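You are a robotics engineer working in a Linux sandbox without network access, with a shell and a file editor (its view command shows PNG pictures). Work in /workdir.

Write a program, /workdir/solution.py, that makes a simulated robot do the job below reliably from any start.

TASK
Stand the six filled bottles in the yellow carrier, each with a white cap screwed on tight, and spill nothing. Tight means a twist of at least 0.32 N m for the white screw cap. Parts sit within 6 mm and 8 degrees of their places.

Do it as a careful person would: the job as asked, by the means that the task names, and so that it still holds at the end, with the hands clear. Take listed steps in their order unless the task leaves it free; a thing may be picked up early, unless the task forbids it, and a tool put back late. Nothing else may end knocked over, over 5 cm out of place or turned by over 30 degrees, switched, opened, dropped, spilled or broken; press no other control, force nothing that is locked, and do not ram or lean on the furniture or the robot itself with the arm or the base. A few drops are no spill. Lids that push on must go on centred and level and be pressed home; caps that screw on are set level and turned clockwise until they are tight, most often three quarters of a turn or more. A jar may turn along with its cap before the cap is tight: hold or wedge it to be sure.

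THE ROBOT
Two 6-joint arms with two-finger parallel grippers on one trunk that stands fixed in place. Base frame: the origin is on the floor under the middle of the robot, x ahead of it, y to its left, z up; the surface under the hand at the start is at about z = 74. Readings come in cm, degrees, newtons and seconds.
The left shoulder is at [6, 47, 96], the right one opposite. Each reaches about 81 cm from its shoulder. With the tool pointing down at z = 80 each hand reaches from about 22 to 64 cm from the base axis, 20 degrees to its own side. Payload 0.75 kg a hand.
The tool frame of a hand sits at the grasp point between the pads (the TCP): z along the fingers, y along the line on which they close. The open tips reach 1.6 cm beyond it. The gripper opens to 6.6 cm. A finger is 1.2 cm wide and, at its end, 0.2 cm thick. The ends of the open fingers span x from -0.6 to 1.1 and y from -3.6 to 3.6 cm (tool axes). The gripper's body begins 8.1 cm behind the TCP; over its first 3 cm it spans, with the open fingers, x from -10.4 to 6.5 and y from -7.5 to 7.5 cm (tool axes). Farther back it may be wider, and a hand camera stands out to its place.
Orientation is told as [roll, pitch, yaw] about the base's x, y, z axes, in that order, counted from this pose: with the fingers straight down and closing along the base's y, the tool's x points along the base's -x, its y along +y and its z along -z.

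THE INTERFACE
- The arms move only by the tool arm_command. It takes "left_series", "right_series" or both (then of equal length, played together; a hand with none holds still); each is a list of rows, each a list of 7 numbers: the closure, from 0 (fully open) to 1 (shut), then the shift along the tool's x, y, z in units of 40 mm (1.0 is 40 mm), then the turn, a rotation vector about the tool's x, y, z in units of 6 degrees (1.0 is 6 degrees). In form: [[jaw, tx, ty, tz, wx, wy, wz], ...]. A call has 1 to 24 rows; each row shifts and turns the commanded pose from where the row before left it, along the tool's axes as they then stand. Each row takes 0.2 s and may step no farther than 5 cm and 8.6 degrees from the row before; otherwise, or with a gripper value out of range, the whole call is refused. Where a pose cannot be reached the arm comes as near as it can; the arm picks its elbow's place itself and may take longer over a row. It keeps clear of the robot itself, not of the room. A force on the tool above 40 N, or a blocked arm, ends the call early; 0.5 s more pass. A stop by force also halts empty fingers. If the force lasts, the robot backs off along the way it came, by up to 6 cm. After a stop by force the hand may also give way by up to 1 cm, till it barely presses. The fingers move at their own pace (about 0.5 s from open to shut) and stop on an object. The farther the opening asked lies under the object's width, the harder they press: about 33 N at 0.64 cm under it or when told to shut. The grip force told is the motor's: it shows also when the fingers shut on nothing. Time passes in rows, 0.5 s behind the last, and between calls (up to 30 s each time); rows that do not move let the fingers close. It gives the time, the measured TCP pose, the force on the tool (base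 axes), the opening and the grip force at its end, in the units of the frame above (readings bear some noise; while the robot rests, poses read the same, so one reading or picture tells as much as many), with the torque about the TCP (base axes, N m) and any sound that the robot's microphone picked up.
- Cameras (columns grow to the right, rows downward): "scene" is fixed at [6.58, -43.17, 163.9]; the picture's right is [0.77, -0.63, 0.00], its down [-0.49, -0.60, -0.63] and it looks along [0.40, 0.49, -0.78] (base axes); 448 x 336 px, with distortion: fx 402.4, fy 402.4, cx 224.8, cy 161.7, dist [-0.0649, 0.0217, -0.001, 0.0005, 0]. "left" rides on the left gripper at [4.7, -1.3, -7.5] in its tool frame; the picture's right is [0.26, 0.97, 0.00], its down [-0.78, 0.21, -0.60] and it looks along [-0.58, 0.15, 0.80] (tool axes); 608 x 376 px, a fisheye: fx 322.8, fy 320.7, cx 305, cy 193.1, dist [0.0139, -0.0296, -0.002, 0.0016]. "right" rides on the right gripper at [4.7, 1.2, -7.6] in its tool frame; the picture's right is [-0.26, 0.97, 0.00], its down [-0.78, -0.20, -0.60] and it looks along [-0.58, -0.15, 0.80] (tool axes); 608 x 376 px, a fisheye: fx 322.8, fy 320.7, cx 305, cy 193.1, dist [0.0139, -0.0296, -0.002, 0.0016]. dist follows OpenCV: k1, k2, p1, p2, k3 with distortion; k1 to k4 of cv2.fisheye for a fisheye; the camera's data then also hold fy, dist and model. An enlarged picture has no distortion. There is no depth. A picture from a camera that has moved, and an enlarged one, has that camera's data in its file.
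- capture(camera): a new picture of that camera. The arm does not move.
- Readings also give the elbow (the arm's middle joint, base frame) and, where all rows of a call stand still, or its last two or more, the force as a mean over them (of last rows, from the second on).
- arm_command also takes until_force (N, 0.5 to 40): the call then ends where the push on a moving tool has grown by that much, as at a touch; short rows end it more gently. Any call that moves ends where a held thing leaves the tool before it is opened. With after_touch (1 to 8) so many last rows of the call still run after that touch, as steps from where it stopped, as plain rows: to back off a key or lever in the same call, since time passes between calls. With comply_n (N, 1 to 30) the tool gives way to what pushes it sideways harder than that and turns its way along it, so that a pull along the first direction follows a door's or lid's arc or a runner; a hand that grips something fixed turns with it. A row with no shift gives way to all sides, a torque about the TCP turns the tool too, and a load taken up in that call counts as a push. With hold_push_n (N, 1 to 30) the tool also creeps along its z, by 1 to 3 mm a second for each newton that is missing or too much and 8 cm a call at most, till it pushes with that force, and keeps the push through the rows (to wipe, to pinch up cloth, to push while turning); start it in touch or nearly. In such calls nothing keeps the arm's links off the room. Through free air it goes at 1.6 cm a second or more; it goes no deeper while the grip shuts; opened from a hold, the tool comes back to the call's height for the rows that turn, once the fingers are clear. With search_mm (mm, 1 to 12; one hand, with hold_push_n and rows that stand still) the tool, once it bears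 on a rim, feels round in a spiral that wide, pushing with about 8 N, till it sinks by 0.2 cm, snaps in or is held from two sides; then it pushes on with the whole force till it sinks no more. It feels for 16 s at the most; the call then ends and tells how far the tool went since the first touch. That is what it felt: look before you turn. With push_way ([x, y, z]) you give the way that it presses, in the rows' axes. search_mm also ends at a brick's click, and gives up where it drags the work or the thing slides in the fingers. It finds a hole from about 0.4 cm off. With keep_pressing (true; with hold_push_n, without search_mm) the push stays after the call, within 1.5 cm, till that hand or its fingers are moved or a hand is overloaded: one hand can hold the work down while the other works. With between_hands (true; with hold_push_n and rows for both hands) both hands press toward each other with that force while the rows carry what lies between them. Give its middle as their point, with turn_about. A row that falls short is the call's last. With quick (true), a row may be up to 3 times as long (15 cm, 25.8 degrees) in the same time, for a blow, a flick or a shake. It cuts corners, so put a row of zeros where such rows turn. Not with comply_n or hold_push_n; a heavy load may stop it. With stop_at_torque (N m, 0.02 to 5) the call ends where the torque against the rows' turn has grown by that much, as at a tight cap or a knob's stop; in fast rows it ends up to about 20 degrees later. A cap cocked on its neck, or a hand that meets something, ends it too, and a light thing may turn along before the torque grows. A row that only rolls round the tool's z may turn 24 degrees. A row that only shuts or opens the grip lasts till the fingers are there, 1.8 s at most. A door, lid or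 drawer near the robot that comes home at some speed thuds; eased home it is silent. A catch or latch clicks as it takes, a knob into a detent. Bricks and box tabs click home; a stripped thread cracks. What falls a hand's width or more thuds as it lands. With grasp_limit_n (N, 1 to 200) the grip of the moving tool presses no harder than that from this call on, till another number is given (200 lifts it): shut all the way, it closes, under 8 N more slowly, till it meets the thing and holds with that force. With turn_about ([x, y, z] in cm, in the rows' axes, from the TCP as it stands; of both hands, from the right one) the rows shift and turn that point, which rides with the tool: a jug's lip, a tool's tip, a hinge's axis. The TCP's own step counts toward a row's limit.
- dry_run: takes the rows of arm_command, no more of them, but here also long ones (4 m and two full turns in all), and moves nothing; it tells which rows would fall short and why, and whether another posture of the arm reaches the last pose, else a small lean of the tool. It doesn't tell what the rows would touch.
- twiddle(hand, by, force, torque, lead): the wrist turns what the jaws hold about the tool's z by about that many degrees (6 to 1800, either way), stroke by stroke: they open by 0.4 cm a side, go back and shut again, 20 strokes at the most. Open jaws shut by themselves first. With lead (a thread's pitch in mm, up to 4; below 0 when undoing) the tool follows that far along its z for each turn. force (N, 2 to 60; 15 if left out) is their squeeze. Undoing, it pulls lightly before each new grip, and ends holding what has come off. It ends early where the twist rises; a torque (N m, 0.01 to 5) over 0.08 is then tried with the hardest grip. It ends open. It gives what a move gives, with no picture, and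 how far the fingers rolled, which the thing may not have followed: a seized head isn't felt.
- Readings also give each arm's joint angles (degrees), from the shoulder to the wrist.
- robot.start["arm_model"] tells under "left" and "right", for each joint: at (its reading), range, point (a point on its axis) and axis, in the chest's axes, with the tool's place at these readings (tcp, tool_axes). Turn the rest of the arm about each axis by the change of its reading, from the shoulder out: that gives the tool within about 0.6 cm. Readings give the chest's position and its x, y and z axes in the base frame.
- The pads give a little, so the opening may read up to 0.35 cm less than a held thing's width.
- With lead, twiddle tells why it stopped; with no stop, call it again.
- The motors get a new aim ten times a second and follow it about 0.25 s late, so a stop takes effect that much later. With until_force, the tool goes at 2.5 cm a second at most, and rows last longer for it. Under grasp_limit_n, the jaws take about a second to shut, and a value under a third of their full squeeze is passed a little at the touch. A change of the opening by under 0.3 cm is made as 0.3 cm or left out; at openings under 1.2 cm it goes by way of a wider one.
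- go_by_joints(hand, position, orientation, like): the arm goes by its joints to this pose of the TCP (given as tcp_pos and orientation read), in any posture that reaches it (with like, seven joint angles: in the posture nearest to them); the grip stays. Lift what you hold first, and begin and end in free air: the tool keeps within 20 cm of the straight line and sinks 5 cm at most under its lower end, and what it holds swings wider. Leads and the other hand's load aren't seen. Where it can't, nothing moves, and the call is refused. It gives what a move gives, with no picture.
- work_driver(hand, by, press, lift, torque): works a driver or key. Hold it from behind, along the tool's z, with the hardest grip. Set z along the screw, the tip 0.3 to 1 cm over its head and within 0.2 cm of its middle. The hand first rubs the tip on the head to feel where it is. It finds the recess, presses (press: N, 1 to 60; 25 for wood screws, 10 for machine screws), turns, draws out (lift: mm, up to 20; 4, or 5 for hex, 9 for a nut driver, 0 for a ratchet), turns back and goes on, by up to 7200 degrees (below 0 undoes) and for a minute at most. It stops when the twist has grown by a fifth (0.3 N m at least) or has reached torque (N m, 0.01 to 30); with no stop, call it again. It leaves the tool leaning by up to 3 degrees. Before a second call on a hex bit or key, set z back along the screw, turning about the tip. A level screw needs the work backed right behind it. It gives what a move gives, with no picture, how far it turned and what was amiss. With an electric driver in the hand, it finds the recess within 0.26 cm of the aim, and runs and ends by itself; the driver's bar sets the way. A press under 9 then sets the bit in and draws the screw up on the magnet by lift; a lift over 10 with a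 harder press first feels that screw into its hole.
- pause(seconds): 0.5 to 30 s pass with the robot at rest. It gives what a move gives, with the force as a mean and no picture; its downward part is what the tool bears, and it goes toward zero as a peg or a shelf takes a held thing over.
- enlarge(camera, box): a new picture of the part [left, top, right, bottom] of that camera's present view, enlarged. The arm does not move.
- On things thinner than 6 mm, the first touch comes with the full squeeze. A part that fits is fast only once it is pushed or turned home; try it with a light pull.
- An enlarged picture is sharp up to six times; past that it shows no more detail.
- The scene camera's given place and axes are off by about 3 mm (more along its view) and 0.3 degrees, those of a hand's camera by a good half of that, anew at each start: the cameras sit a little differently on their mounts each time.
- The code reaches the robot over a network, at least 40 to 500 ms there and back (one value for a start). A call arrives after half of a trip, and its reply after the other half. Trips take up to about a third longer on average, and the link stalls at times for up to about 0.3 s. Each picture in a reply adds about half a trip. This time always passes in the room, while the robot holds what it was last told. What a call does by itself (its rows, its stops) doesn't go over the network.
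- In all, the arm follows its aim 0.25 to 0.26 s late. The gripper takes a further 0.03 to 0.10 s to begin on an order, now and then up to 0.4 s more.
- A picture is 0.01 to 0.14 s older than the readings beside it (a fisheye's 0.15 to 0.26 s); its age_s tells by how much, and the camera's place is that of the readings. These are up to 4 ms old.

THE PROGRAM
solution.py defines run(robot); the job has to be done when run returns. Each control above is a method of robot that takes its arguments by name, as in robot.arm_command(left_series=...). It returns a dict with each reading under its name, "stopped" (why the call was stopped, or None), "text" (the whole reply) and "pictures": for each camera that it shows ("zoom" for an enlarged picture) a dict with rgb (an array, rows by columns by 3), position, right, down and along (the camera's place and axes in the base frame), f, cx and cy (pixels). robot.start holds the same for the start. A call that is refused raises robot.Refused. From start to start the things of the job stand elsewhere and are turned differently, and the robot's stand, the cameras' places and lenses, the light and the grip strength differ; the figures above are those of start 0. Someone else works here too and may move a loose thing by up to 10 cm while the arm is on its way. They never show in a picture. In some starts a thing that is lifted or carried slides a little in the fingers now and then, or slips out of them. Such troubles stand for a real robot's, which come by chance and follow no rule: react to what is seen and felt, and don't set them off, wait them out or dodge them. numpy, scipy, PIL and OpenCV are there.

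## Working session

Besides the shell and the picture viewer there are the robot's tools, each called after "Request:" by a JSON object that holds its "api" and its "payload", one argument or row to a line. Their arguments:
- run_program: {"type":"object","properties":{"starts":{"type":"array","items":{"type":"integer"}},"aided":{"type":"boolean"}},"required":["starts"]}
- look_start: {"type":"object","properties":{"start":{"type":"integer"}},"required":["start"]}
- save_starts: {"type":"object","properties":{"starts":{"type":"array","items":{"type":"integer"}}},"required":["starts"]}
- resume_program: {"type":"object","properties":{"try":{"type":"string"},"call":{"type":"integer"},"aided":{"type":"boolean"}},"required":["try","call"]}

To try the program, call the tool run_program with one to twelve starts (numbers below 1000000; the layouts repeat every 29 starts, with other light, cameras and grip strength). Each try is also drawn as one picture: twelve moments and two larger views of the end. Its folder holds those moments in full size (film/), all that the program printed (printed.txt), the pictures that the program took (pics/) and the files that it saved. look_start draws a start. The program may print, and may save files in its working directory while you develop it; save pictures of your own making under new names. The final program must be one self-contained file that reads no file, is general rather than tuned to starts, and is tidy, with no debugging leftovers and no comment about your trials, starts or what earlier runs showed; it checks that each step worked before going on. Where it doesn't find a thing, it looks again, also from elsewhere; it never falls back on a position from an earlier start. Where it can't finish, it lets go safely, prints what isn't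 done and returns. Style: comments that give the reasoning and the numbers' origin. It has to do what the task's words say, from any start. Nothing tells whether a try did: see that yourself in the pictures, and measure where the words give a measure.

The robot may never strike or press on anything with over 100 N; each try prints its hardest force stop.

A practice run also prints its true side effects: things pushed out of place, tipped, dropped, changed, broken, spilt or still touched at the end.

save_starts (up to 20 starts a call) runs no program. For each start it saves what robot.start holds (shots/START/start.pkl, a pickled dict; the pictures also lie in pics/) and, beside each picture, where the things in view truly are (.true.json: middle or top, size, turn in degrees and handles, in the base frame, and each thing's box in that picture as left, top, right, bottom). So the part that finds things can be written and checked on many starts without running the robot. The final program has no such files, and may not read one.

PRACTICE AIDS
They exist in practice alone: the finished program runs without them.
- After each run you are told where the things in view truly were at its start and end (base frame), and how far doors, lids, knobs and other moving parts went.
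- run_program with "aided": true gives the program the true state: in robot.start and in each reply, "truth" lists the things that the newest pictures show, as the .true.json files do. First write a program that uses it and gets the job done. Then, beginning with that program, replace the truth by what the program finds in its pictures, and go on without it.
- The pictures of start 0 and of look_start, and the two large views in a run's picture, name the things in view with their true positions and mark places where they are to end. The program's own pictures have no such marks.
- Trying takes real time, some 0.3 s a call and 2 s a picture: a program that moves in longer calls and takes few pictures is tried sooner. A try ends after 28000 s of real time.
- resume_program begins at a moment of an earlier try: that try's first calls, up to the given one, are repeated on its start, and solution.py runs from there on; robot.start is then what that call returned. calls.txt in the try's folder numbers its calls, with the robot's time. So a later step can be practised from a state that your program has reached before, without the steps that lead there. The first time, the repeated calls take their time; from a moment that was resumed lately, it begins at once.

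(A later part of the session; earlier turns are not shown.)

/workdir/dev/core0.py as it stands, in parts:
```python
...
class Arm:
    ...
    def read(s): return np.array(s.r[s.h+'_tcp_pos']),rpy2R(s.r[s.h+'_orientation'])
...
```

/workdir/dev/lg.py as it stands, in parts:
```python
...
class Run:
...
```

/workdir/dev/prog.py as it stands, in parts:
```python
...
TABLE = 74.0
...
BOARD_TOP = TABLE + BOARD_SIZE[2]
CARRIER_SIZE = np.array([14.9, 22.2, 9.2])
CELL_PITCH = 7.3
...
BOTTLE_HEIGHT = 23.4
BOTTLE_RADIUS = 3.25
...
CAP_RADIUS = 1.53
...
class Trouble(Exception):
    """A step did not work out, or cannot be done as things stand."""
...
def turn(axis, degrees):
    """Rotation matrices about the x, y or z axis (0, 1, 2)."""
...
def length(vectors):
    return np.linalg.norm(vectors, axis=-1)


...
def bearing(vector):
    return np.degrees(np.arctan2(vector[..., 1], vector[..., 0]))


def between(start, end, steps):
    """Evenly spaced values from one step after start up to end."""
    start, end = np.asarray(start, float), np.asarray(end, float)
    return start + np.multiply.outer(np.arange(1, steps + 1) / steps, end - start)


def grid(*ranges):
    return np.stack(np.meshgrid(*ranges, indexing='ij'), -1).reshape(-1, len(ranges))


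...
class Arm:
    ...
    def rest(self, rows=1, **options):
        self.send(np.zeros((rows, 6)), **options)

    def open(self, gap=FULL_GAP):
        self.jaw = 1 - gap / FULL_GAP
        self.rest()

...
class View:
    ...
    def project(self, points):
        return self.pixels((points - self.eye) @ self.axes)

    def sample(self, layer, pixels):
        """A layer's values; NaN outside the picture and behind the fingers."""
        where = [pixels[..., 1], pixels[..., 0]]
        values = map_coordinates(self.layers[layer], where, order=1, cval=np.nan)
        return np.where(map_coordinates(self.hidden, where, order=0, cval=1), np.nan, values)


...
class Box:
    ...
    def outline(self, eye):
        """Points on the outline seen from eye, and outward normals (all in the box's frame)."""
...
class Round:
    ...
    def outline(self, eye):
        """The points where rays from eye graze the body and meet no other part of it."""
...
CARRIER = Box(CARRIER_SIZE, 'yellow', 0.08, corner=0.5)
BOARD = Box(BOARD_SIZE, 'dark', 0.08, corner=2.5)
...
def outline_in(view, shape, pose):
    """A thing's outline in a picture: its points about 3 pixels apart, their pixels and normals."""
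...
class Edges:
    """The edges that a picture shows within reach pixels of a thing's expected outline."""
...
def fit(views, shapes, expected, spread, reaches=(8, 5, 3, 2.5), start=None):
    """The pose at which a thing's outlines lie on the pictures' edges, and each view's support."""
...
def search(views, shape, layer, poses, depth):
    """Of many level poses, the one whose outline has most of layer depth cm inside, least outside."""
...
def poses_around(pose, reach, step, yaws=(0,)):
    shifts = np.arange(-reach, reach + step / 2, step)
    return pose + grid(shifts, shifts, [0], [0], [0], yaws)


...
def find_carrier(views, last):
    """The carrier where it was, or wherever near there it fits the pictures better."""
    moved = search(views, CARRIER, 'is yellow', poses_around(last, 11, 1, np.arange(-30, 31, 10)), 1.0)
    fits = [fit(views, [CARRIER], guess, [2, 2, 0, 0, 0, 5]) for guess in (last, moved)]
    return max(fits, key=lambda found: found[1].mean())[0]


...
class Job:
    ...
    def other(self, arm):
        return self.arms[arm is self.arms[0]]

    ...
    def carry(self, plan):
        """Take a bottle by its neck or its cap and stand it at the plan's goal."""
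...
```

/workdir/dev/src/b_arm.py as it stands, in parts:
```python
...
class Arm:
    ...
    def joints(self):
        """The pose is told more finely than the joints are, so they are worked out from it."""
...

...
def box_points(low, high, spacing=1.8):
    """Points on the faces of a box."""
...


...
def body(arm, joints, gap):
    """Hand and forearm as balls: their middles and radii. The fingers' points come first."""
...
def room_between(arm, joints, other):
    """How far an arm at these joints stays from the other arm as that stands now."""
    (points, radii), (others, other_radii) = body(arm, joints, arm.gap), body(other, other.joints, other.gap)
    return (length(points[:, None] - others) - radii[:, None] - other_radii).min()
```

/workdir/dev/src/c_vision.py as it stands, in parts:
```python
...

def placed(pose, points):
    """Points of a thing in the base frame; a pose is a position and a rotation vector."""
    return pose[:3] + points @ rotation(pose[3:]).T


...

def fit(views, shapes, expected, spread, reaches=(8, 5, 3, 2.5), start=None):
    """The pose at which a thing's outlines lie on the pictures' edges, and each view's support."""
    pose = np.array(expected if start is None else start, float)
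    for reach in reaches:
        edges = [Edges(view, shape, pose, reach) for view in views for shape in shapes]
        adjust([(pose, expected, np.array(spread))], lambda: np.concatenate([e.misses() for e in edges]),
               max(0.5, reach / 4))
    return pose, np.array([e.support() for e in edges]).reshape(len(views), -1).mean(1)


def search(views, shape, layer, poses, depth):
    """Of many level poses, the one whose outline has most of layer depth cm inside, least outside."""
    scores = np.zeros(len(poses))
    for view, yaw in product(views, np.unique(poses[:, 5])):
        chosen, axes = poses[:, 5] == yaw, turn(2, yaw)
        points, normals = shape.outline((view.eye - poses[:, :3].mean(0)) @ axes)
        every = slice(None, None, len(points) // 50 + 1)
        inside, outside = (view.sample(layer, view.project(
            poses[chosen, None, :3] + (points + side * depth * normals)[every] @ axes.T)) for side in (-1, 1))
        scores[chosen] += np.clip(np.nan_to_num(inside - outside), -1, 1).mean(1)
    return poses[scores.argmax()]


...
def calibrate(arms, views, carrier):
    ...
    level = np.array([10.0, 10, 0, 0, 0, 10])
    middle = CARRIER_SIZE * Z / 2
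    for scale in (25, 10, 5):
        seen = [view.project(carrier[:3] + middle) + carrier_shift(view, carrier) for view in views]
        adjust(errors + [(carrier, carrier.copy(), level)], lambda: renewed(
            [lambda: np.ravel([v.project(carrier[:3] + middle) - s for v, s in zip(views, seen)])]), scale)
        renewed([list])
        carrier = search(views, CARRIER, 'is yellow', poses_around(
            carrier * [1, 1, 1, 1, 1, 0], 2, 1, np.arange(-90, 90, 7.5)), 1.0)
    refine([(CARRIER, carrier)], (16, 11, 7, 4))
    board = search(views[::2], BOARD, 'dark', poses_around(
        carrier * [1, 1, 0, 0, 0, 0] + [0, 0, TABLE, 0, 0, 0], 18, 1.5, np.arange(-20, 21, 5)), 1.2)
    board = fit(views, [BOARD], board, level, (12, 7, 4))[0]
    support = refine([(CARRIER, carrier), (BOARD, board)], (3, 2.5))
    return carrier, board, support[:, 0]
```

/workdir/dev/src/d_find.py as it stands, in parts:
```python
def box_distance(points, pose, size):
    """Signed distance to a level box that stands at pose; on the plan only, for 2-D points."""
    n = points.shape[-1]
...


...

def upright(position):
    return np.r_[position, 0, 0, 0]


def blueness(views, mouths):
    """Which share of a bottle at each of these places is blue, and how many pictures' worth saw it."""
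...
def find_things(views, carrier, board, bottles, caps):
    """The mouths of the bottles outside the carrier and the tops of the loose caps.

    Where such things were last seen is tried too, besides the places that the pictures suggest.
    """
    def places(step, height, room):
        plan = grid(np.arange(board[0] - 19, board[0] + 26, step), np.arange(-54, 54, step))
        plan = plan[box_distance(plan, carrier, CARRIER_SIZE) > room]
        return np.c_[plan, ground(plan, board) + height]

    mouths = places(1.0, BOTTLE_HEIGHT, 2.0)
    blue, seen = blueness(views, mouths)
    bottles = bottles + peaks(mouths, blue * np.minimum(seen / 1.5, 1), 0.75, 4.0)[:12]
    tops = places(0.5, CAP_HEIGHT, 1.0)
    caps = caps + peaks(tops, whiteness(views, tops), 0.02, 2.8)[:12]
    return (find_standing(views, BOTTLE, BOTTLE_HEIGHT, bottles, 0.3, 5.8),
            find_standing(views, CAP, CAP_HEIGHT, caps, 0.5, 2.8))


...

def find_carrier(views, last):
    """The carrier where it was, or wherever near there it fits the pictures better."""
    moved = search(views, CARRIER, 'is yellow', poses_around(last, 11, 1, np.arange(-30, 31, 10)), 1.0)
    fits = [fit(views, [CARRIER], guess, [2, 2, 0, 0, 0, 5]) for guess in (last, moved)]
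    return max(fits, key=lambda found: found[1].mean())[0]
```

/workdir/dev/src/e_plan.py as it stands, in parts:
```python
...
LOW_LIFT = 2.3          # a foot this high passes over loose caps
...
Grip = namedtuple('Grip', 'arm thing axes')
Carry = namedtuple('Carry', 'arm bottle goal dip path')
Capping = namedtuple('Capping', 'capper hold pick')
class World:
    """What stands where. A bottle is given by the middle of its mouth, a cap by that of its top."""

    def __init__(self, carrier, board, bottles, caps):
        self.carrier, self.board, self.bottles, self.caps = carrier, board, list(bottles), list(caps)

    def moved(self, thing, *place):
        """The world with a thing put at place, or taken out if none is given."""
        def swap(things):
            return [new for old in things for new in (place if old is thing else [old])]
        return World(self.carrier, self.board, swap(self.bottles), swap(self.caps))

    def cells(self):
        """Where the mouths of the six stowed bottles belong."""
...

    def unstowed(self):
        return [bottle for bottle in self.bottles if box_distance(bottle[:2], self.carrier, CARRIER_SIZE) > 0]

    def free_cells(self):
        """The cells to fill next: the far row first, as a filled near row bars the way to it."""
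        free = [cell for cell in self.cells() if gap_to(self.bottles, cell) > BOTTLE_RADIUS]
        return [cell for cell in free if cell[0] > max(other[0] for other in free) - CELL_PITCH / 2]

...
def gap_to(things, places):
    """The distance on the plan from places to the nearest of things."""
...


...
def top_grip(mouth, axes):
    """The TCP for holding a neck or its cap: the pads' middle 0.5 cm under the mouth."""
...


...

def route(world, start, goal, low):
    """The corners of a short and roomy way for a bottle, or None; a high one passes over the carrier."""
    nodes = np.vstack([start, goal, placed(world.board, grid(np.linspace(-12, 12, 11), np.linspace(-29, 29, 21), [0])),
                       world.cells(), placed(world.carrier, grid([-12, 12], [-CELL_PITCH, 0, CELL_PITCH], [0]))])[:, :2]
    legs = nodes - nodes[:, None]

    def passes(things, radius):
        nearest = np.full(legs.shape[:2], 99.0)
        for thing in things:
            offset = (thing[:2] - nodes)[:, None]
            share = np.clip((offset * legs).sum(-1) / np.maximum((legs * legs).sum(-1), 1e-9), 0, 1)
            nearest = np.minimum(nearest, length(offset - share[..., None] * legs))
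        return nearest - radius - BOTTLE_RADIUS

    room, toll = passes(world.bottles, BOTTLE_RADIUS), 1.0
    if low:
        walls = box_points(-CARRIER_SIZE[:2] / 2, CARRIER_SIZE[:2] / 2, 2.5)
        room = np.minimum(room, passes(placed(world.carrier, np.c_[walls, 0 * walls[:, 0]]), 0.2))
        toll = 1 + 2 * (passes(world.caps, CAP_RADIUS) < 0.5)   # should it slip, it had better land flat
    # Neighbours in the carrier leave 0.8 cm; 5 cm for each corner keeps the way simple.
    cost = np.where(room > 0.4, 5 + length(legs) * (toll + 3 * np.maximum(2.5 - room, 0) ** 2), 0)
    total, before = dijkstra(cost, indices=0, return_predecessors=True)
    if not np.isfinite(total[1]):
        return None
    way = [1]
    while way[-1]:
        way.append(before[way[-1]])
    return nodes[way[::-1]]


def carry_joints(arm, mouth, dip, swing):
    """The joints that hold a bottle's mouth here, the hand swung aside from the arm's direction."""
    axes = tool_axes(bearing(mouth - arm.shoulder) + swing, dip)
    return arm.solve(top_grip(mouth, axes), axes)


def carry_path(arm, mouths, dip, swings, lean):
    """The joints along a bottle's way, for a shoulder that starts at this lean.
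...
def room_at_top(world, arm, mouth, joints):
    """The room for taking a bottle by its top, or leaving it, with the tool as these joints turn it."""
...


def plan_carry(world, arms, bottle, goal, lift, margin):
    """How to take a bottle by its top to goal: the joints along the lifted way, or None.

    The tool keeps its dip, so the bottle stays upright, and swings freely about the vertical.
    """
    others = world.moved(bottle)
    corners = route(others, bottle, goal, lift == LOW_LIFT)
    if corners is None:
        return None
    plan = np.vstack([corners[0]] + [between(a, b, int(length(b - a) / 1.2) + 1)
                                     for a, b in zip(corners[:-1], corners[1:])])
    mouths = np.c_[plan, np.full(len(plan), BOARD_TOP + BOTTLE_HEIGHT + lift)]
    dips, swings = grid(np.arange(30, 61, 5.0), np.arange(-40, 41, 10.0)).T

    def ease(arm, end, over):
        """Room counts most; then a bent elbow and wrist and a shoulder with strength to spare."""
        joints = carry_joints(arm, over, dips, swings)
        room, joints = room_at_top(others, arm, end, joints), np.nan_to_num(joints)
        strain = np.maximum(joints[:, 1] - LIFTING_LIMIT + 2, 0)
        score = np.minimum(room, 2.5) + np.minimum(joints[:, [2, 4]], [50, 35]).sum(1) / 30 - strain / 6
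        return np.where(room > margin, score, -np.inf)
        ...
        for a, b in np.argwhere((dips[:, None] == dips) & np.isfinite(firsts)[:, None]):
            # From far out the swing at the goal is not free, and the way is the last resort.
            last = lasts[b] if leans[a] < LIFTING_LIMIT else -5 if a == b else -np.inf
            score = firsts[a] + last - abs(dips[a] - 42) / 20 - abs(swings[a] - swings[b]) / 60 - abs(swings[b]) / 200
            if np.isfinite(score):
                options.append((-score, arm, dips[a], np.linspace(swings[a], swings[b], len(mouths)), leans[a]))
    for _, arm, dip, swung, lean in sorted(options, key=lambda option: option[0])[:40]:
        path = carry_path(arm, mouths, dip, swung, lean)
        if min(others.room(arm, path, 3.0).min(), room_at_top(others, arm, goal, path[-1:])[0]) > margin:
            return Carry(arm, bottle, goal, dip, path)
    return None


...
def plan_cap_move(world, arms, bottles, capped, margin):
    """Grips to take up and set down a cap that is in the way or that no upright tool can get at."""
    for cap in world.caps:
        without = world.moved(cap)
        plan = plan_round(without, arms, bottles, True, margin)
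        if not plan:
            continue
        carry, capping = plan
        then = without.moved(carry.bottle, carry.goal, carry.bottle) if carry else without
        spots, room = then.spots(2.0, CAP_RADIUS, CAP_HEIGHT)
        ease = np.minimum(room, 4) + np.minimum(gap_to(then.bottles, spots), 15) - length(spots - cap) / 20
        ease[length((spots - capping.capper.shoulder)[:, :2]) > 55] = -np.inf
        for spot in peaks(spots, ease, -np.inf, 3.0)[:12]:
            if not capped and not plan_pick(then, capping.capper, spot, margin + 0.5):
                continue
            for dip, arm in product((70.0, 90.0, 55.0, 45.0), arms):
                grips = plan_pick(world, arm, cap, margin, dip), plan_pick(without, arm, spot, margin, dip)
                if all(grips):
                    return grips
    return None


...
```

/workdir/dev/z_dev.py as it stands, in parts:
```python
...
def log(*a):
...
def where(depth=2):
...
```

View /workdir/dev/a.png

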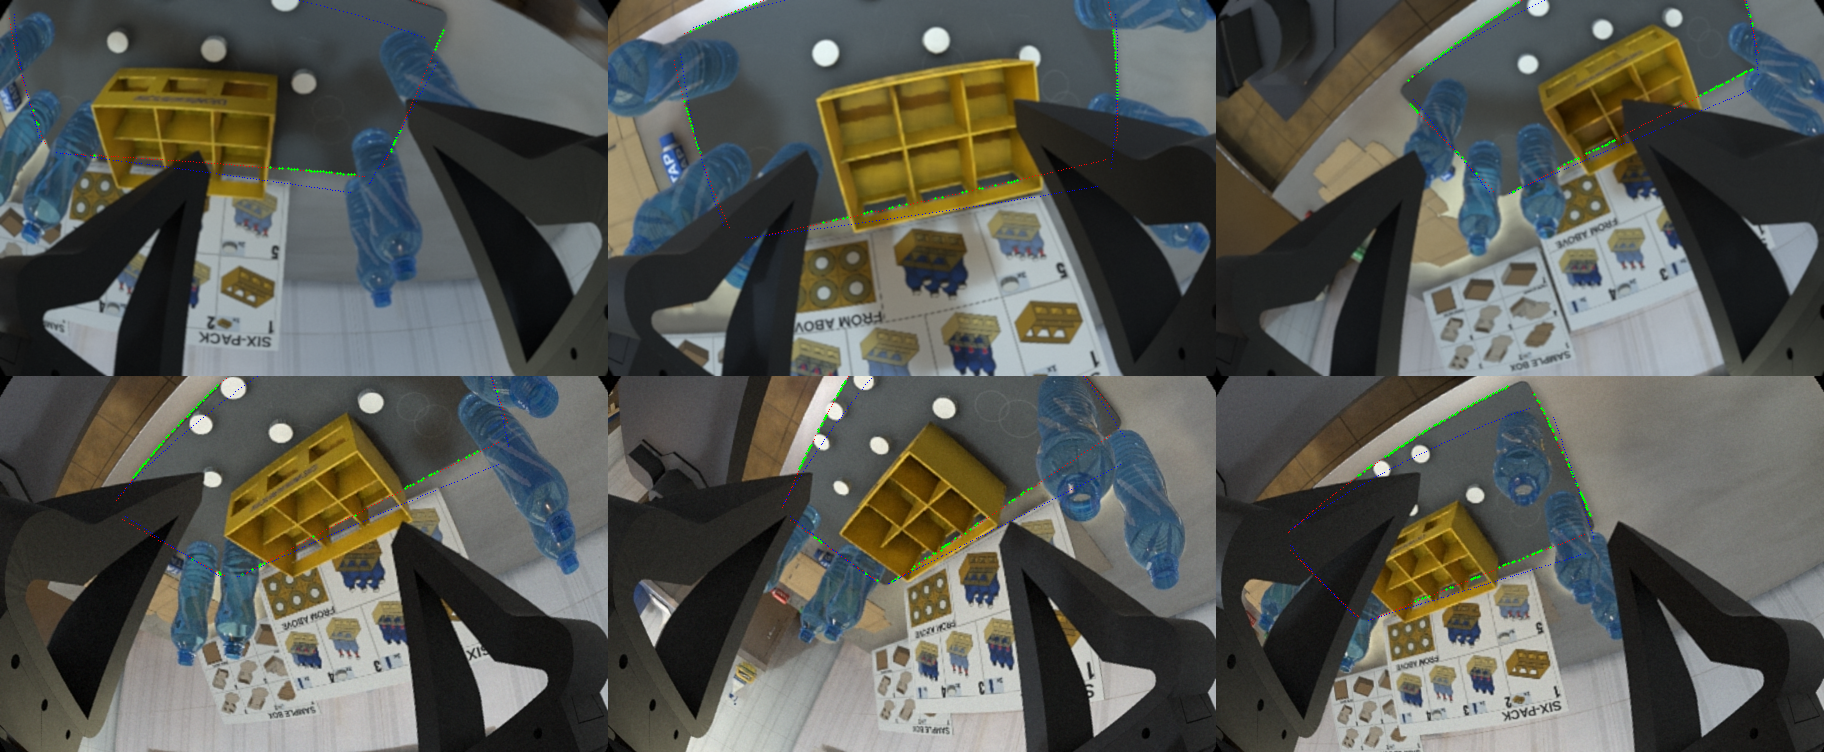

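```bash
cd /workdir; cat > dev/v3.py <<'E'
from lg import *
def scores(views, shape, layer, poses, depth, clip):
    scores = np.zeros(len(poses))
    for view, yaw in product(views, np.unique(poses[:, 5])):
        chosen, axes = poses[:, 5] == yaw, turn(2, yaw)
        points, normals = shape.outline((view.eye - poses[:, :3].mean(0)) @ axes)
        every = slice(None, None, len(points) // 50 + 1)
        inside, outside = (view.sample(layer, view.project(
            poses[chosen, None, :3] + (points + side * depth * normals)[every] @ axes.T)) for side in (-1, 1))
        scores[chosen] += np.clip(np.nan_to_num(inside - outside)/clip, -1, 1).mean(1)
    return scores/len(views)
for s in (0,1,4,6,7,10):
    R=Run(f'018_start{s}')
    n=sum(p['world'] is None for p in R.pics)
    V=[R.view(i) for i in range(n)]
    c=R.pics[n]['world']['carrier']; t=c+[-5.55,0,-1,0,0,0]
    P=poses_around(c * [1, 1, 0, 0, 0, 0] + [0, 0, TABLE, 0, 0, 0], 18, 1.5, np.arange(-20, 21, 4))
    near=(length(P[:,:2]-t[:2])<1.6)&(abs(P[:,5]-t[5])<3)
    far=(length(P[:,:2]-t[:2])>2.5)|(abs(P[:,5]-t[5])>5)
    out=[]
    for depth,clip in ((1.2,1),(1.2,.15),(1.2,.3),(1.6,.15)):
        S=scores(V[::2],BOARD,'dark',P,depth,clip); out.append((round(S[near].max(),2),round(S[far].max(),2),bool(near[S.argmax()])))
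    print(s,[(float(a),float(b),c) for a,b,c in out], fit(V,[BOARD],t,[10,10,0,0,0,10],(4,2.5))[1].mean().round(2))
E
python dev/v3.py
cat > dev/v4.py <<'E'
from lg import *
rng=np.random.default_rng(0)
import collections
res=collections.defaultdict(list)
for s in (0,1,4,6,10):
    R=Run(f'018_start{s}')
    for i,p in enumerate(R.pics):
        if p['world'] is None or p['whole'] or 'survey' in p['tag'] or p['n']>950: continue
        if 'aim' not in p['tag'] and i%3: continue
        v=R.view(i); c=p['world']['carrier']
        a=rng.uniform(0,6.28); d=rng.uniform(1.5,10); last=c+[d*np.cos(a),d*np.sin(a),0,0,0,rng.uniform(-15,15)]
        e=Edges(v,CARRIER,c,2.5); share=e.visible/max(len(outline_in(v,CARRIER,c)[0]),1)
        q0,s0=fit([v],[CARRIER],c,[.3,.3,0,0,0,1])
        moved=search([v],CARRIER,'is yellow',poses_around(c,11,1,np.arange(-30,31,10)),1.0)
        q1,s1=fit([v],[CARRIER],moved,[2,2,0,0,0,5])
        q=find_carrier([v],last)
        s2=fit([v],[CARRIER],last,[.3,.3,0,0,0,1])[1]
        res[p['tag'].split('.')[0] if 'aim' in p['tag'] or 'locate' in p['tag'] else 'approach'].append((share,s0[0],length((q1-c)[:2]),s1[0],length((q-c)[:2]),s2[0],s,i))
for k,r in res.items():
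    r=np.array(r); print(k,len(r)); 
    for lo,hi in ((0,.2),(.2,.4),(.4,.6),(.6,1.1)):
        m=(r[:,0]>=lo)&(r[:,0]<hi)
        if m.any(): print('  share',lo,m.sum(),'sup',np.percentile(r[m,1],[0,10,50]),'wrong-sup',np.percentile(r[m,5],[50,90,100]),'false move',((r[m,2]>1)&(r[m,3]>r[m,1])).sum(),'recovered',(r[m,4]<.6).sum())
E
python dev/v4.py
```

```text
0 [(0.22, 0.15, True), (0.43, 0.34, True), (0.41, 0.3, True), (0.47, 0.35, True)] 0.59
1 [(0.2, 0.14, True), (0.45, 0.33, True), (0.41, 0.29, True), (0.44, 0.39, True)] 0.58
4 [(0.23, 0.19, True), (0.47, 0.38, True), (0.44, 0.35, True), (0.47, 0.4, True)] 0.52
6 [(0.16, 0.16, True), (0.35, 0.33, True), (0.32, 0.31, True), (0.41, 0.36, True)] 0.48
7 [(0.23, 0.2, True), (0.4, 0.32, True), (0.39, 0.31, True), (0.38, 0.34, True)] 0.59
10 [(0.19, 0.14, True), (0.42, 0.31, True), (0.39, 0.28, True), (0.42, 0.34, False)] 0.53
approach 75
  share 0 25 sup [0. 0. 0.] wrong-sup [0.   0.12 0.16] false move 5 recovered 1
  share 0.2 23 sup [0.03 0.19 0.57] wrong-sup [0.03 0.24 0.48] false move 2 recovered 10
  share 0.4 18 sup [0.15 0.22 0.51] wrong-sup [0.03 0.16 0.21] false move 2 recovered 7
  share 0.6 9 sup [0.45 0.46 0.59] wrong-sup [0.04 0.1  0.17] false move 0 recovered 8
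aim_at_cell 28
  share 0.6 28 sup [0.4  0.5  0.64] wrong-sup [0.04 0.16 0.26] false move 0 recovered 28
locate 12
  share 0.6 12 sup [0.31 0.53 0.66] wrong-sup [0.06 0.09 0.28] false move 1 recovered 11
```

```bash
cd /workdir; python - <<'E'
import re,glob,numpy as np
np.set_printoptions(precision=2,suppress=True,linewidth=200)
import collections
S=collections.defaultdict(list)
for f in sorted(glob.glob('runs/018_*/log.txt')):
    for l in open(f):
        m=re.search(r'FIT (\S+) (\w+) \[([^]]*)\] moved \[([^]]*)\] sup \[([^]]*)\]',l)
        if m: S[m.group(1).split('.')[-1]+' '+m.group(2)].append(np.r_[np.array(m.group(4).split(),float)[:3],float(m.group(5))])
for k,a in S.items():
    a=np.array(a); print(k,len(a),'sup low',np.sort(a[:,3])[:7],'med',np.median(a[:,3]),'xy',np.sort(np.hypot(a[:,0],a[:,1]))[::-1][:5],'z',a[:,2].min(),a[:,2].max())
# set-down heights, screw facts
H=[];G=collections.defaultdict(list)
for f in sorted(glob.glob('runs/018_*/log.txt')):
    L=open(f).read().split('\n')
    for i,l in enumerate(L):
        if 'open.rest.send' in l and 'set_down' in L[i-1] or ('open.rest' in l and re.search(r'line\.follow',L[i-1]) and 'gap 2.' in L[i-1]+' ' or 'open.rest' in l and 'line.follow' in L[i-1] and 'gap 3.' in L[i-1]):
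            p=np.array(re.search(r' p \[([^]]*)\]',L[i-1]).group(1).split(),float); z=np.array(re.search(r' z \[([^]]*)\]',L[i-1]).group(1).split(),float)
            if p[2]>90:
                mouth=p[2]+0.5+0.6*z[2]; H.append(mouth-(98.9 if mouth>98.4 and 'gap 2.4' not in L[i-1] and 'gap 2.5' not in L[i-1] else 98.4))
        if 'shut.rest' in l:
            G[re.search(r"limit_n': (\d+)",l).group(1)].append(float(re.search(r'gap (\S+)',l).group(1)))
print(np.sort(H))
for k,g in G.items(): print(k,sorted(collections.Counter(np.round(g,2).tolist()).items()))
E
grep -h "tighten" runs/018_start{0,1,6}/log.txt | awk '{for(i=1;i<=NF;i++) if($i=="Tz") {n=substr($2,2)+0; if(n!=p+1) printf "\n"; printf "%.2f ", ($(i+1)-$(i+2))/2; p=n}}'
```

```text
take_cap CAP 50 sup low [0.   0.   0.37 0.64 0.7  0.81 0.81] med 0.88 xy [0.29 0.25 0.13 0.13 0.13] z 0.0 0.0
locate BOTTLE 36 sup low [0.04 0.43 0.51 0.52 0.52 0.55 0.59] med 0.665 xy [0.86 0.84 0.73 0.67 0.67] z 0.0 0.0
hold BOTTLE 34 sup low [0.33 0.36 0.36 0.37 0.38 0.4  0.4 ] med 0.46 xy [0.23 0.22 0.22 0.21 0.19] z -0.25 0.32
set_cap BORE 36 sup low [0.49 0.5  0.5  0.51 0.53 0.54 0.55] med 0.64 xy [0.59 0.55 0.45 0.44 0.43] z 0.0 0.0
set_cap HELD_CAP 36 sup low [0.08 0.12 0.2  0.43 0.43 0.45 0.45] med 0.605 xy [0.31 0.23 0.23 0.21 0.19] z -0.09 0.1
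sight CAPPED_BOTTLE 35 sup low [0.52 0.54 0.58 0.58 0.6  0.6  0.62] med 0.71 xy [0.84 0.56 0.48 0.4  0.39] z -0.11 0.26
aim_at_cell CARRIER 38 sup low [0.36 0.37 0.39 0.43 0.48 0.48 0.5 ] med 0.625 xy [0.83 0.21 0.17 0.15 0.13] z 0.0 0.0
aim_at_cell CAPPED_BOTTLE 38 sup low [0.4  0.46 0.48 0.48 0.5  0.5  0.5 ] med 0.6 xy [0.36 0.36 0.29 0.26 0.24] z -0.29 0.16
locate CAPPED_BOTTLE 1 sup low [0.75] med 0.75 xy [0.88] z 0.0 0.0
sight BOTTLE 33 sup low [0.25 0.27 0.43 0.43 0.44 0.45 0.47] med 0.65 xy [0.3  0.26 0.21 0.21 0.16] z -0.21 0.34
[-0.36 -0.32 -0.29 -0.26 -0.19 -0.19 -0.14 -0.11 -0.11 -0.1  -0.09 -0.08 -0.08 -0.07 -0.05 -0.04 -0.04 -0.04 -0.03 -0.03 -0.03 -0.02 -0.01 -0.01  0.    0.    0.01  0.03  0.03  0.04  0.05  0.05  0.07
  0.07  0.08  0.09  0.1   0.1   0.11  0.12  0.13  0.13  0.14  0.15  0.15  0.17  0.17  0.18  0.19  0.19  0.2   0.21  0.21  0.21  0.22  0.24  0.24  0.25  0.26  0.26  0.31  0.31  0.39  0.58]
200 [(2.92, 1), (2.96, 5), (2.97, 10), (2.98, 8), (2.99, 3), (3.0, 28), (3.01, 7), (3.02, 24), (3.03, 21), (3.04, 7)]
19 [(2.4, 1), (2.42, 1), (2.44, 4), (2.45, 3), (2.46, 6), (2.48, 4), (2.49, 4), (2.5, 5), (2.51, 2), (2.52, 2), (4.72, 1), (4.82, 1), (4.84, 2), (4.89, 2), (4.92, 2), (4.93, 1), (4.96, 5), (4.98, 1), (4.99, 1), (5.0, 2), (5.01, 2), (5.03, 1), (5.05, 1), (5.1, 3), (5.12, 3), (5.15, 2), (5.17, 2), (5.2, 1), (5.22, 1)]

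0.15 0.20 0.22 0.29 0.30 0.31 0.34 0.36 0.38 0.43 0.33 0.47 
0.21 0.33 0.38 0.36 0.42 0.55 
0.06 0.26 0.23 0.26 0.27 0.32 0.33 0.33 0.33 0.29 0.44 
0.00 0.29 0.35 0.41 0.43 0.45 
0.07 0.29 0.38 0.44 
0.07 0.32 0.34 0.40 0.45 
0.16 0.29 0.31 0.31 0.34 0.34 0.31 0.48 
0.04 0.24 0.30 0.38 0.40 0.47 
0.04 0.23 0.23 0.16 0.25 0.27 0.32 0.33 0.33 0.38 0.50 
0.03 0.23 0.24 0.33 0.35 0.32 0.35 0.39 0.43 0.45 
0.17 0.21 0.30 0.25 0.32 0.30 0.42 0.59 
0.15 0.25 0.22 0.30 0.28 0.35 0.41 0.48 
0.15 0.20 0.23 0.25 0.27 0.32 0.32 0.33 0.47 
0.04 0.27 0.31 0.40 0.40 0.45 
0.08 0.23 0.24 0.30 0.29 0.32 0.28 0.35 0.46 
0.05 0.16 0.17 0.24 0.22 0.22 0.27 0.28 0.29 0.33 0.39 0.42 0.42 0.50 
0.10 0.26 0.28 0.30 0.36 0.32 0.44 
0.06 0.24 0.24 0.23 0.30 0.33 0.38 0.45 
```

```bash
cd /workdir; rm -rf dev/src_v1; cp -r dev/src dev/src_v1; cat dev/t8.py; python - <<'E'
import re
def sub(f,a,b,n=1):
    s=open(f).read(); assert s.count(a)>=1,(f,a); open(f,'w').write(s.replace(a,b,n))
B,C,D,P='dev/src/b_arm.py','dev/src/c_vision.py','dev/src/d_find.py','dev/src/e_plan.py'
sub(B,'''    """How far an arm at these joints stays from the other arm as that stands now."""
    (points, radii), (others, other_radii) = body(arm, joints, arm.gap), body(other, other.joints, other.gap)
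    return (length(points[:, None] - others) - radii[:, None] - other_radii).min()''',
'''    """How far an arm stays, at all of these joints, from the other arm as that stands now."""
    (points, radii), (others, other_radii) = body(arm, joints, arm.gap), body(other, other.joints, other.gap)
    return (length(points[..., None, :] - others) - radii[:, None] - other_radii).min()''')
sub(C,'''def fit(views, shapes, expected, spread, reaches=(8, 5, 3, 2.5), start=None):
    """The pose at which a thing's outlines lie on the pictures' edges, and each view's support."""
    pose = np.array(expected if start is None else start, float)''',
'''def fit(views, shapes, expected, spread, reaches=(8, 5, 3, 2.5)):
    """The pose at which a thing's outlines lie on the pictures' edges, and each view's support."""
    pose = np.array(expected, float)''')
sub(C,'''def search(views, shape, layer, poses, depth):
    """Of many level poses, the one whose outline has most of layer depth cm inside, least outside."""''',
'''def best_fit(views, shapes, guesses, spread, reaches=(8, 5, 3, 2.5)):
    """The best of the fits from several guesses; the first stands unless another is clearly better."""
    fits = [fit(views, shapes, guess, spread, reaches) for guess in guesses]
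    return max(fits, key=lambda found: found[1].mean() + 0.08 * (found is fits[0]))


def peaks(places, scores, least, apart, most=None):
    """The best-scoring places, no two of them nearer than apart."""
    found = []
    for place in np.array(places)[np.argsort(-np.array(scores))][:np.sum(np.greater(scores, least))]:
        if len(found) == most:
            break
        if all(length(place[:2] - other[:2]) > apart for other in found):
            found.append(place)
    return found


def search(views, shape, layer, poses, depth, most=1):
    """Of many level poses, those where layer most often steps down across the outline (2 depth wide)."""''')
sub(C,'''np.clip(np.nan_to_num(inside - outside), -1, 1).mean(1)
    return poses[scores.argmax()]''','''np.clip(np.nan_to_num(inside - outside), -0.15, 0.15).mean(1)
    return peaks(poses, scores, -np.inf, 2.0, most)''')
sub(C,'''np.arange(-90, 90, 7.5)), 1.0)''','''np.arange(-90, 90, 7.5)), 1.0)[0]''')
sub(C,'''    board = search(views[::2], BOARD, 'dark', poses_around(
        carrier * [1, 1, 0, 0, 0, 0] + [0, 0, TABLE, 0, 0, 0], 18, 1.5, np.arange(-20, 21, 5)), 1.2)
    board = fit(views, [BOARD], board, level, (12, 7, 4))[0]''',
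'''    boards = search(views[::2], BOARD, 'dark', poses_around(
        upright([*carrier[:2], TABLE]), 18, 1.5, np.arange(-21, 22, 3)), 1.2, most=8)
    board = best_fit(views, [BOARD], boards, level, (12, 7, 4, 2.5))[0]''')
sub(C,'''def placed(pose, points):''','''def upright(position):
    return np.r_[position, 0, 0, 0]


def placed(pose, points):''')
s=open(D).read()
s=re.sub(r'def peaks\(.*?\n\n\ndef upright\(position\):\n.*?\n\n\n','',s,flags=re.S)
s=s.replace("0.75, 4.0)[:12]","0.75, 4.0, most=12)").replace("0.02, 2.8)[:12]","0.02, 2.8, most=12)")
s=s[:s.index('def find_carrier')]+'''def find_carrier(views, last):
    """The carrier where it was, or wherever within 11 cm it fits better; and its support."""
    moved = search(views, CARRIER, 'is yellow', poses_around(last, 11, 1, np.arange(-30, 31, 10)), 1.0, most=2)
    pose, support = best_fit(views, [CARRIER], [last] + moved, [1, 1, 0, 0, 0, 3])
    return pose, support.mean()


def carrier_is_gone(view, carrier):
    """Whether a picture that takes in most of the carrier's place fails to show it there."""
    if Edges(view, CARRIER, carrier, 2.5).visible < 0.7 * len(outline_in(view, CARRIER, carrier)[0]):
        return False
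    return fit([view], [CARRIER], carrier, [0.3, 0.3, 0, 0, 0, 1])[1][0] < 0.17
'''
open(D,'w').write(s)

sub(P,'''Carry = namedtuple('Carry', 'arm bottle goal dip path')''','''Carry = namedtuple('Carry', 'arm bottle goal lift dip path')''')
sub(P,'''    def __init__(self, carrier, board, bottles, caps):
        self.carrier, self.board, self.bottles, self.caps = carrier, board, list(bottles), list(caps)
''','''    def __init__(self, carrier, board, loose=(), caps=(), filled=()):
        self.carrier, self.board, self.caps = carrier, board, list(caps)
        self.loose = list(loose)        # the bottles outside the carrier
        self.filled = set(filled)       # the numbers of the cells that hold one

    @property
    def bottles(self):
        return self.loose + list(self.cells()[sorted(self.filled)])
''')
sub(P,"World(self.carrier, self.board, swap(self.bottles), swap(self.caps))","World(self.carrier, self.board, swap(self.loose), swap(self.caps), self.filled)")
sub(P,'''    def unstowed(self):
        return [bottle for bottle in self.bottles if box_distance(bottle[:2], self.carrier, CARRIER_SIZE) > 0]

    def free_cells(self):
        """The cells to fill next: the far row first, as a filled near row bars the way to it."""
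        free = [cell for cell in self.cells() if gap_to(self.bottles, cell) > BOTTLE_RADIUS]
''','''    def cell_at(self, mouth):
        """The number of the cell at this place, or None."""
        distances = length((self.cells() - mouth)[:, :2])
        return int(distances.argmin()) if distances.min() < CELL_PITCH / 2 else None

    def free_cells(self):
        """The cells to fill next: the far row first, as a filled near row bars the way to it."""
        free = [cell for number, cell in enumerate(self.cells()) if number not in self.filled]
''')
s=open(P).read()
a,b=s.index('def route('),s.index('def carry_joints')
s=s[:a]+'''def route(world, start, goal, lift):
    """A lifted bottle's mouth along a short and roomy way, or None; a high way passes over the carrier."""
    nodes = np.vstack([start, goal, world.cells(),
                       placed(world.board, grid(np.linspace(-12, 12, 11), np.linspace(-29, 29, 21), [0])),
                       placed(world.carrier, grid([-12, 12], [-CELL_PITCH, 0, CELL_PITCH], [0]))])[:, :2]
    legs = nodes - nodes[:, None]

    def passes(things, radius):
        nearest = np.full(legs.shape[:2], 99.0)
        for thing in things:
            offset = (thing[:2] - nodes)[:, None]
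            share = np.clip((offset * legs).sum(-1) / np.maximum((legs * legs).sum(-1), 1e-9), 0, 1)
            nearest = np.minimum(nearest, length(offset - share[..., None] * legs))
        return nearest - radius - BOTTLE_RADIUS

    room, toll = passes(world.bottles, BOTTLE_RADIUS), 1.0
    if lift == LOW_LIFT:
        walls = box_points(-CARRIER_SIZE[:2] / 2, CARRIER_SIZE[:2] / 2, 2.5)
        room = np.minimum(room, passes(placed(world.carrier, np.c_[walls, 0 * walls[:, 0]]), 0.2))
        toll = 1 + 2 * (passes(world.caps, CAP_RADIUS) < 0.5)   # should it slip, it had better land flat
    # Neighbours in the carrier leave 0.8 cm. A toll of 5 cm for each corner keeps the way simple.
    wide_enough = room > min(0.4, room[0, 0] - 0.01)
    cost = np.where(wide_enough, 5 + length(legs) * (toll + 3 * np.maximum(2.5 - room, 0) ** 2), 0)
    total, before = dijkstra(cost, indices=0, return_predecessors=True)
    if not np.isfinite(total[1]):
        return None
    way, node = [nodes[1:2]], 1
    while node:
        way.append(between(nodes[node], nodes[before[node]], int(length(legs[node, before[node]]) / 1.2) + 1))
        node = before[node]
    way = np.vstack(way)[::-1]
    return np.c_[way, np.full(len(way), BOARD_TOP + BOTTLE_HEIGHT + lift)]


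'''+s[b:]
a,b=s.index("    corners = route(others"),s.index("    dips, swings = grid")
s=s[:a]+'''    mouths = route(others, bottle, goal, lift)
    if mouths is None:
        return None
'''+s[b:]
s=s.replace('''        if min(others.room(arm, path, 3.0).min(), room_at_top(others, arm, goal, path[-1:])[0]) > margin:
            return Carry(arm, bottle, goal, dip, path)
    return None
''','''        if room_to_carry(others, arm, path, goal) > margin:
            return Carry(arm, bottle, goal, lift, dip, path)
    return None


def plan_onward(world, carry, goals):
    """A new way for a bottle that is already in the hand, to the first of goals that it can get to."""
    arm = carry.arm
    position, axes = arm.pose()
    here = position - top_grip(np.zeros(3), axes)
    swing = (bearing(axes[:, 2]) - bearing(here - arm.shoulder) + 180) % 360 - 180
    for goal in goals:
        mouths = route(world, here, goal, carry.lift)
        for last in sorted(range(-40, 41, 10), key=lambda s: abs(s - swing)) if mouths is not None else ():
            path = carry_path(arm, mouths, carry.dip, np.linspace(swing, last, len(mouths)), arm.joints[1])
            if room_to_carry(world, arm, path, goal) > 0.2:
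                return carry._replace(goal=goal, path=path)
    raise Trouble('there is no way on for the bottle in the hand')


def plan_retreat(world, carry):
    """The way back to where the bottle stood, or else to a roomy place nearby."""
    spots, room = world.spots(2.0, BOTTLE_RADIUS, BOTTLE_HEIGHT)
    ease = 4 * np.minimum(room, 3.5) - length(spots - carry.arm.pose()[0])
    return plan_onward(world, carry, [carry.bottle] + peaks(spots, ease, -np.inf, 3.0, most=30))
''')
s=s.replace('''def plan_carry(world''','''def room_to_carry(world, arm, path, goal):
    return min(world.room(arm, path, 3.0).min(), room_at_top(world, arm, goal, path[-1:])[0])


def plan_carry(world''')
s=s.replace("peaks(spots, ease, -np.inf, 3.0)[:12]","peaks(spots, ease, -np.inf, 3.0, most=12)")
open(P,'w').write(s)
E
```

```text
import sys; sys.path.insert(0,'dev')
from t7 import *
def perturb(w,rng):
    while True:
        isb=rng.random()<.6; t=(w.bottles if isb else w.caps)[rng.integers(5)]; a=rng.uniform(0,360); p=t+turn(2,a)[:,0]*rng.uniform(4,10)
        o=w.moved(t); r=BOTTLE_RADIUS if isb else CAP_RADIUS
        if box_distance(p[:2],w.board,BOARD_SIZE)<-r and gap_to(o.bottles,p)>r+4.2 and gap_to(o.caps,p)>r+2.5 and box_distance(p[:2],w.carrier,CARRIER_SIZE)>r+1:
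            p[2]=BOARD_TOP+(BOTTLE_HEIGHT if isb else CAP_HEIGHT); return w.moved(t,p)
def sim(w):
    o=''; T=time.time(); n=0
    while w.unstowed() and w.caps:
        r=g=None
        for m in (1.2,0.6):
            r=plan_round(w,arms,w.unstowed(),False,m)
            if r: break
            g=plan_cap_move(w,arms,w.unstowed(),False,m)
            if g: break
        if g:
            o+=f' [cap {g[0].arm.name[0]} d{np.degrees(np.arcsin(-g[0].axes[2,2])):.0f} {g[0].thing[:2].round()}>{g[1].thing[:2].round()}]'; w=w.moved(g[0].thing,g[1].thing); n+=1
            if n>8: return o+' LOOP'
            continue
        if not r: return o+f' STUCK {np.array(w.unstowed())[:,:2].round(1).tolist()} caps {np.array(w.caps)[:,:2].round(1).tolist()}'
        carry,cp=r; b=cp.hold.thing
        if carry: w=w.moved(carry.bottle,carry.goal); o+=f" <q2 {carry.path[:,1].max():.0f} dip {carry.dip:.0f} q5 {carry.path[-1,4]:.0f}>" if carry.path[:,1].max()>26 else ""
        w=w.moved(cp.pick.thing); st=plan_stowing(w,arms,b,m); w=w.moved(b,st.goal)
        o+=f' {"!" if m<1 else ""}{carry.arm.name[0] if carry else "-"}{cp.capper.name[0]}{st.arm.name[0]}'
    return o+f' t{time.time()-T:.0f}'
if __name__=='__main__':
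  for s in map(int,sys.argv[2:]):
    w=layout(s)
    if int(sys.argv[1]): w=perturb(w,np.random.default_rng(s+100*int(sys.argv[1])))
    print(s,w.carrier[:2],sim(w),flush=True)
```

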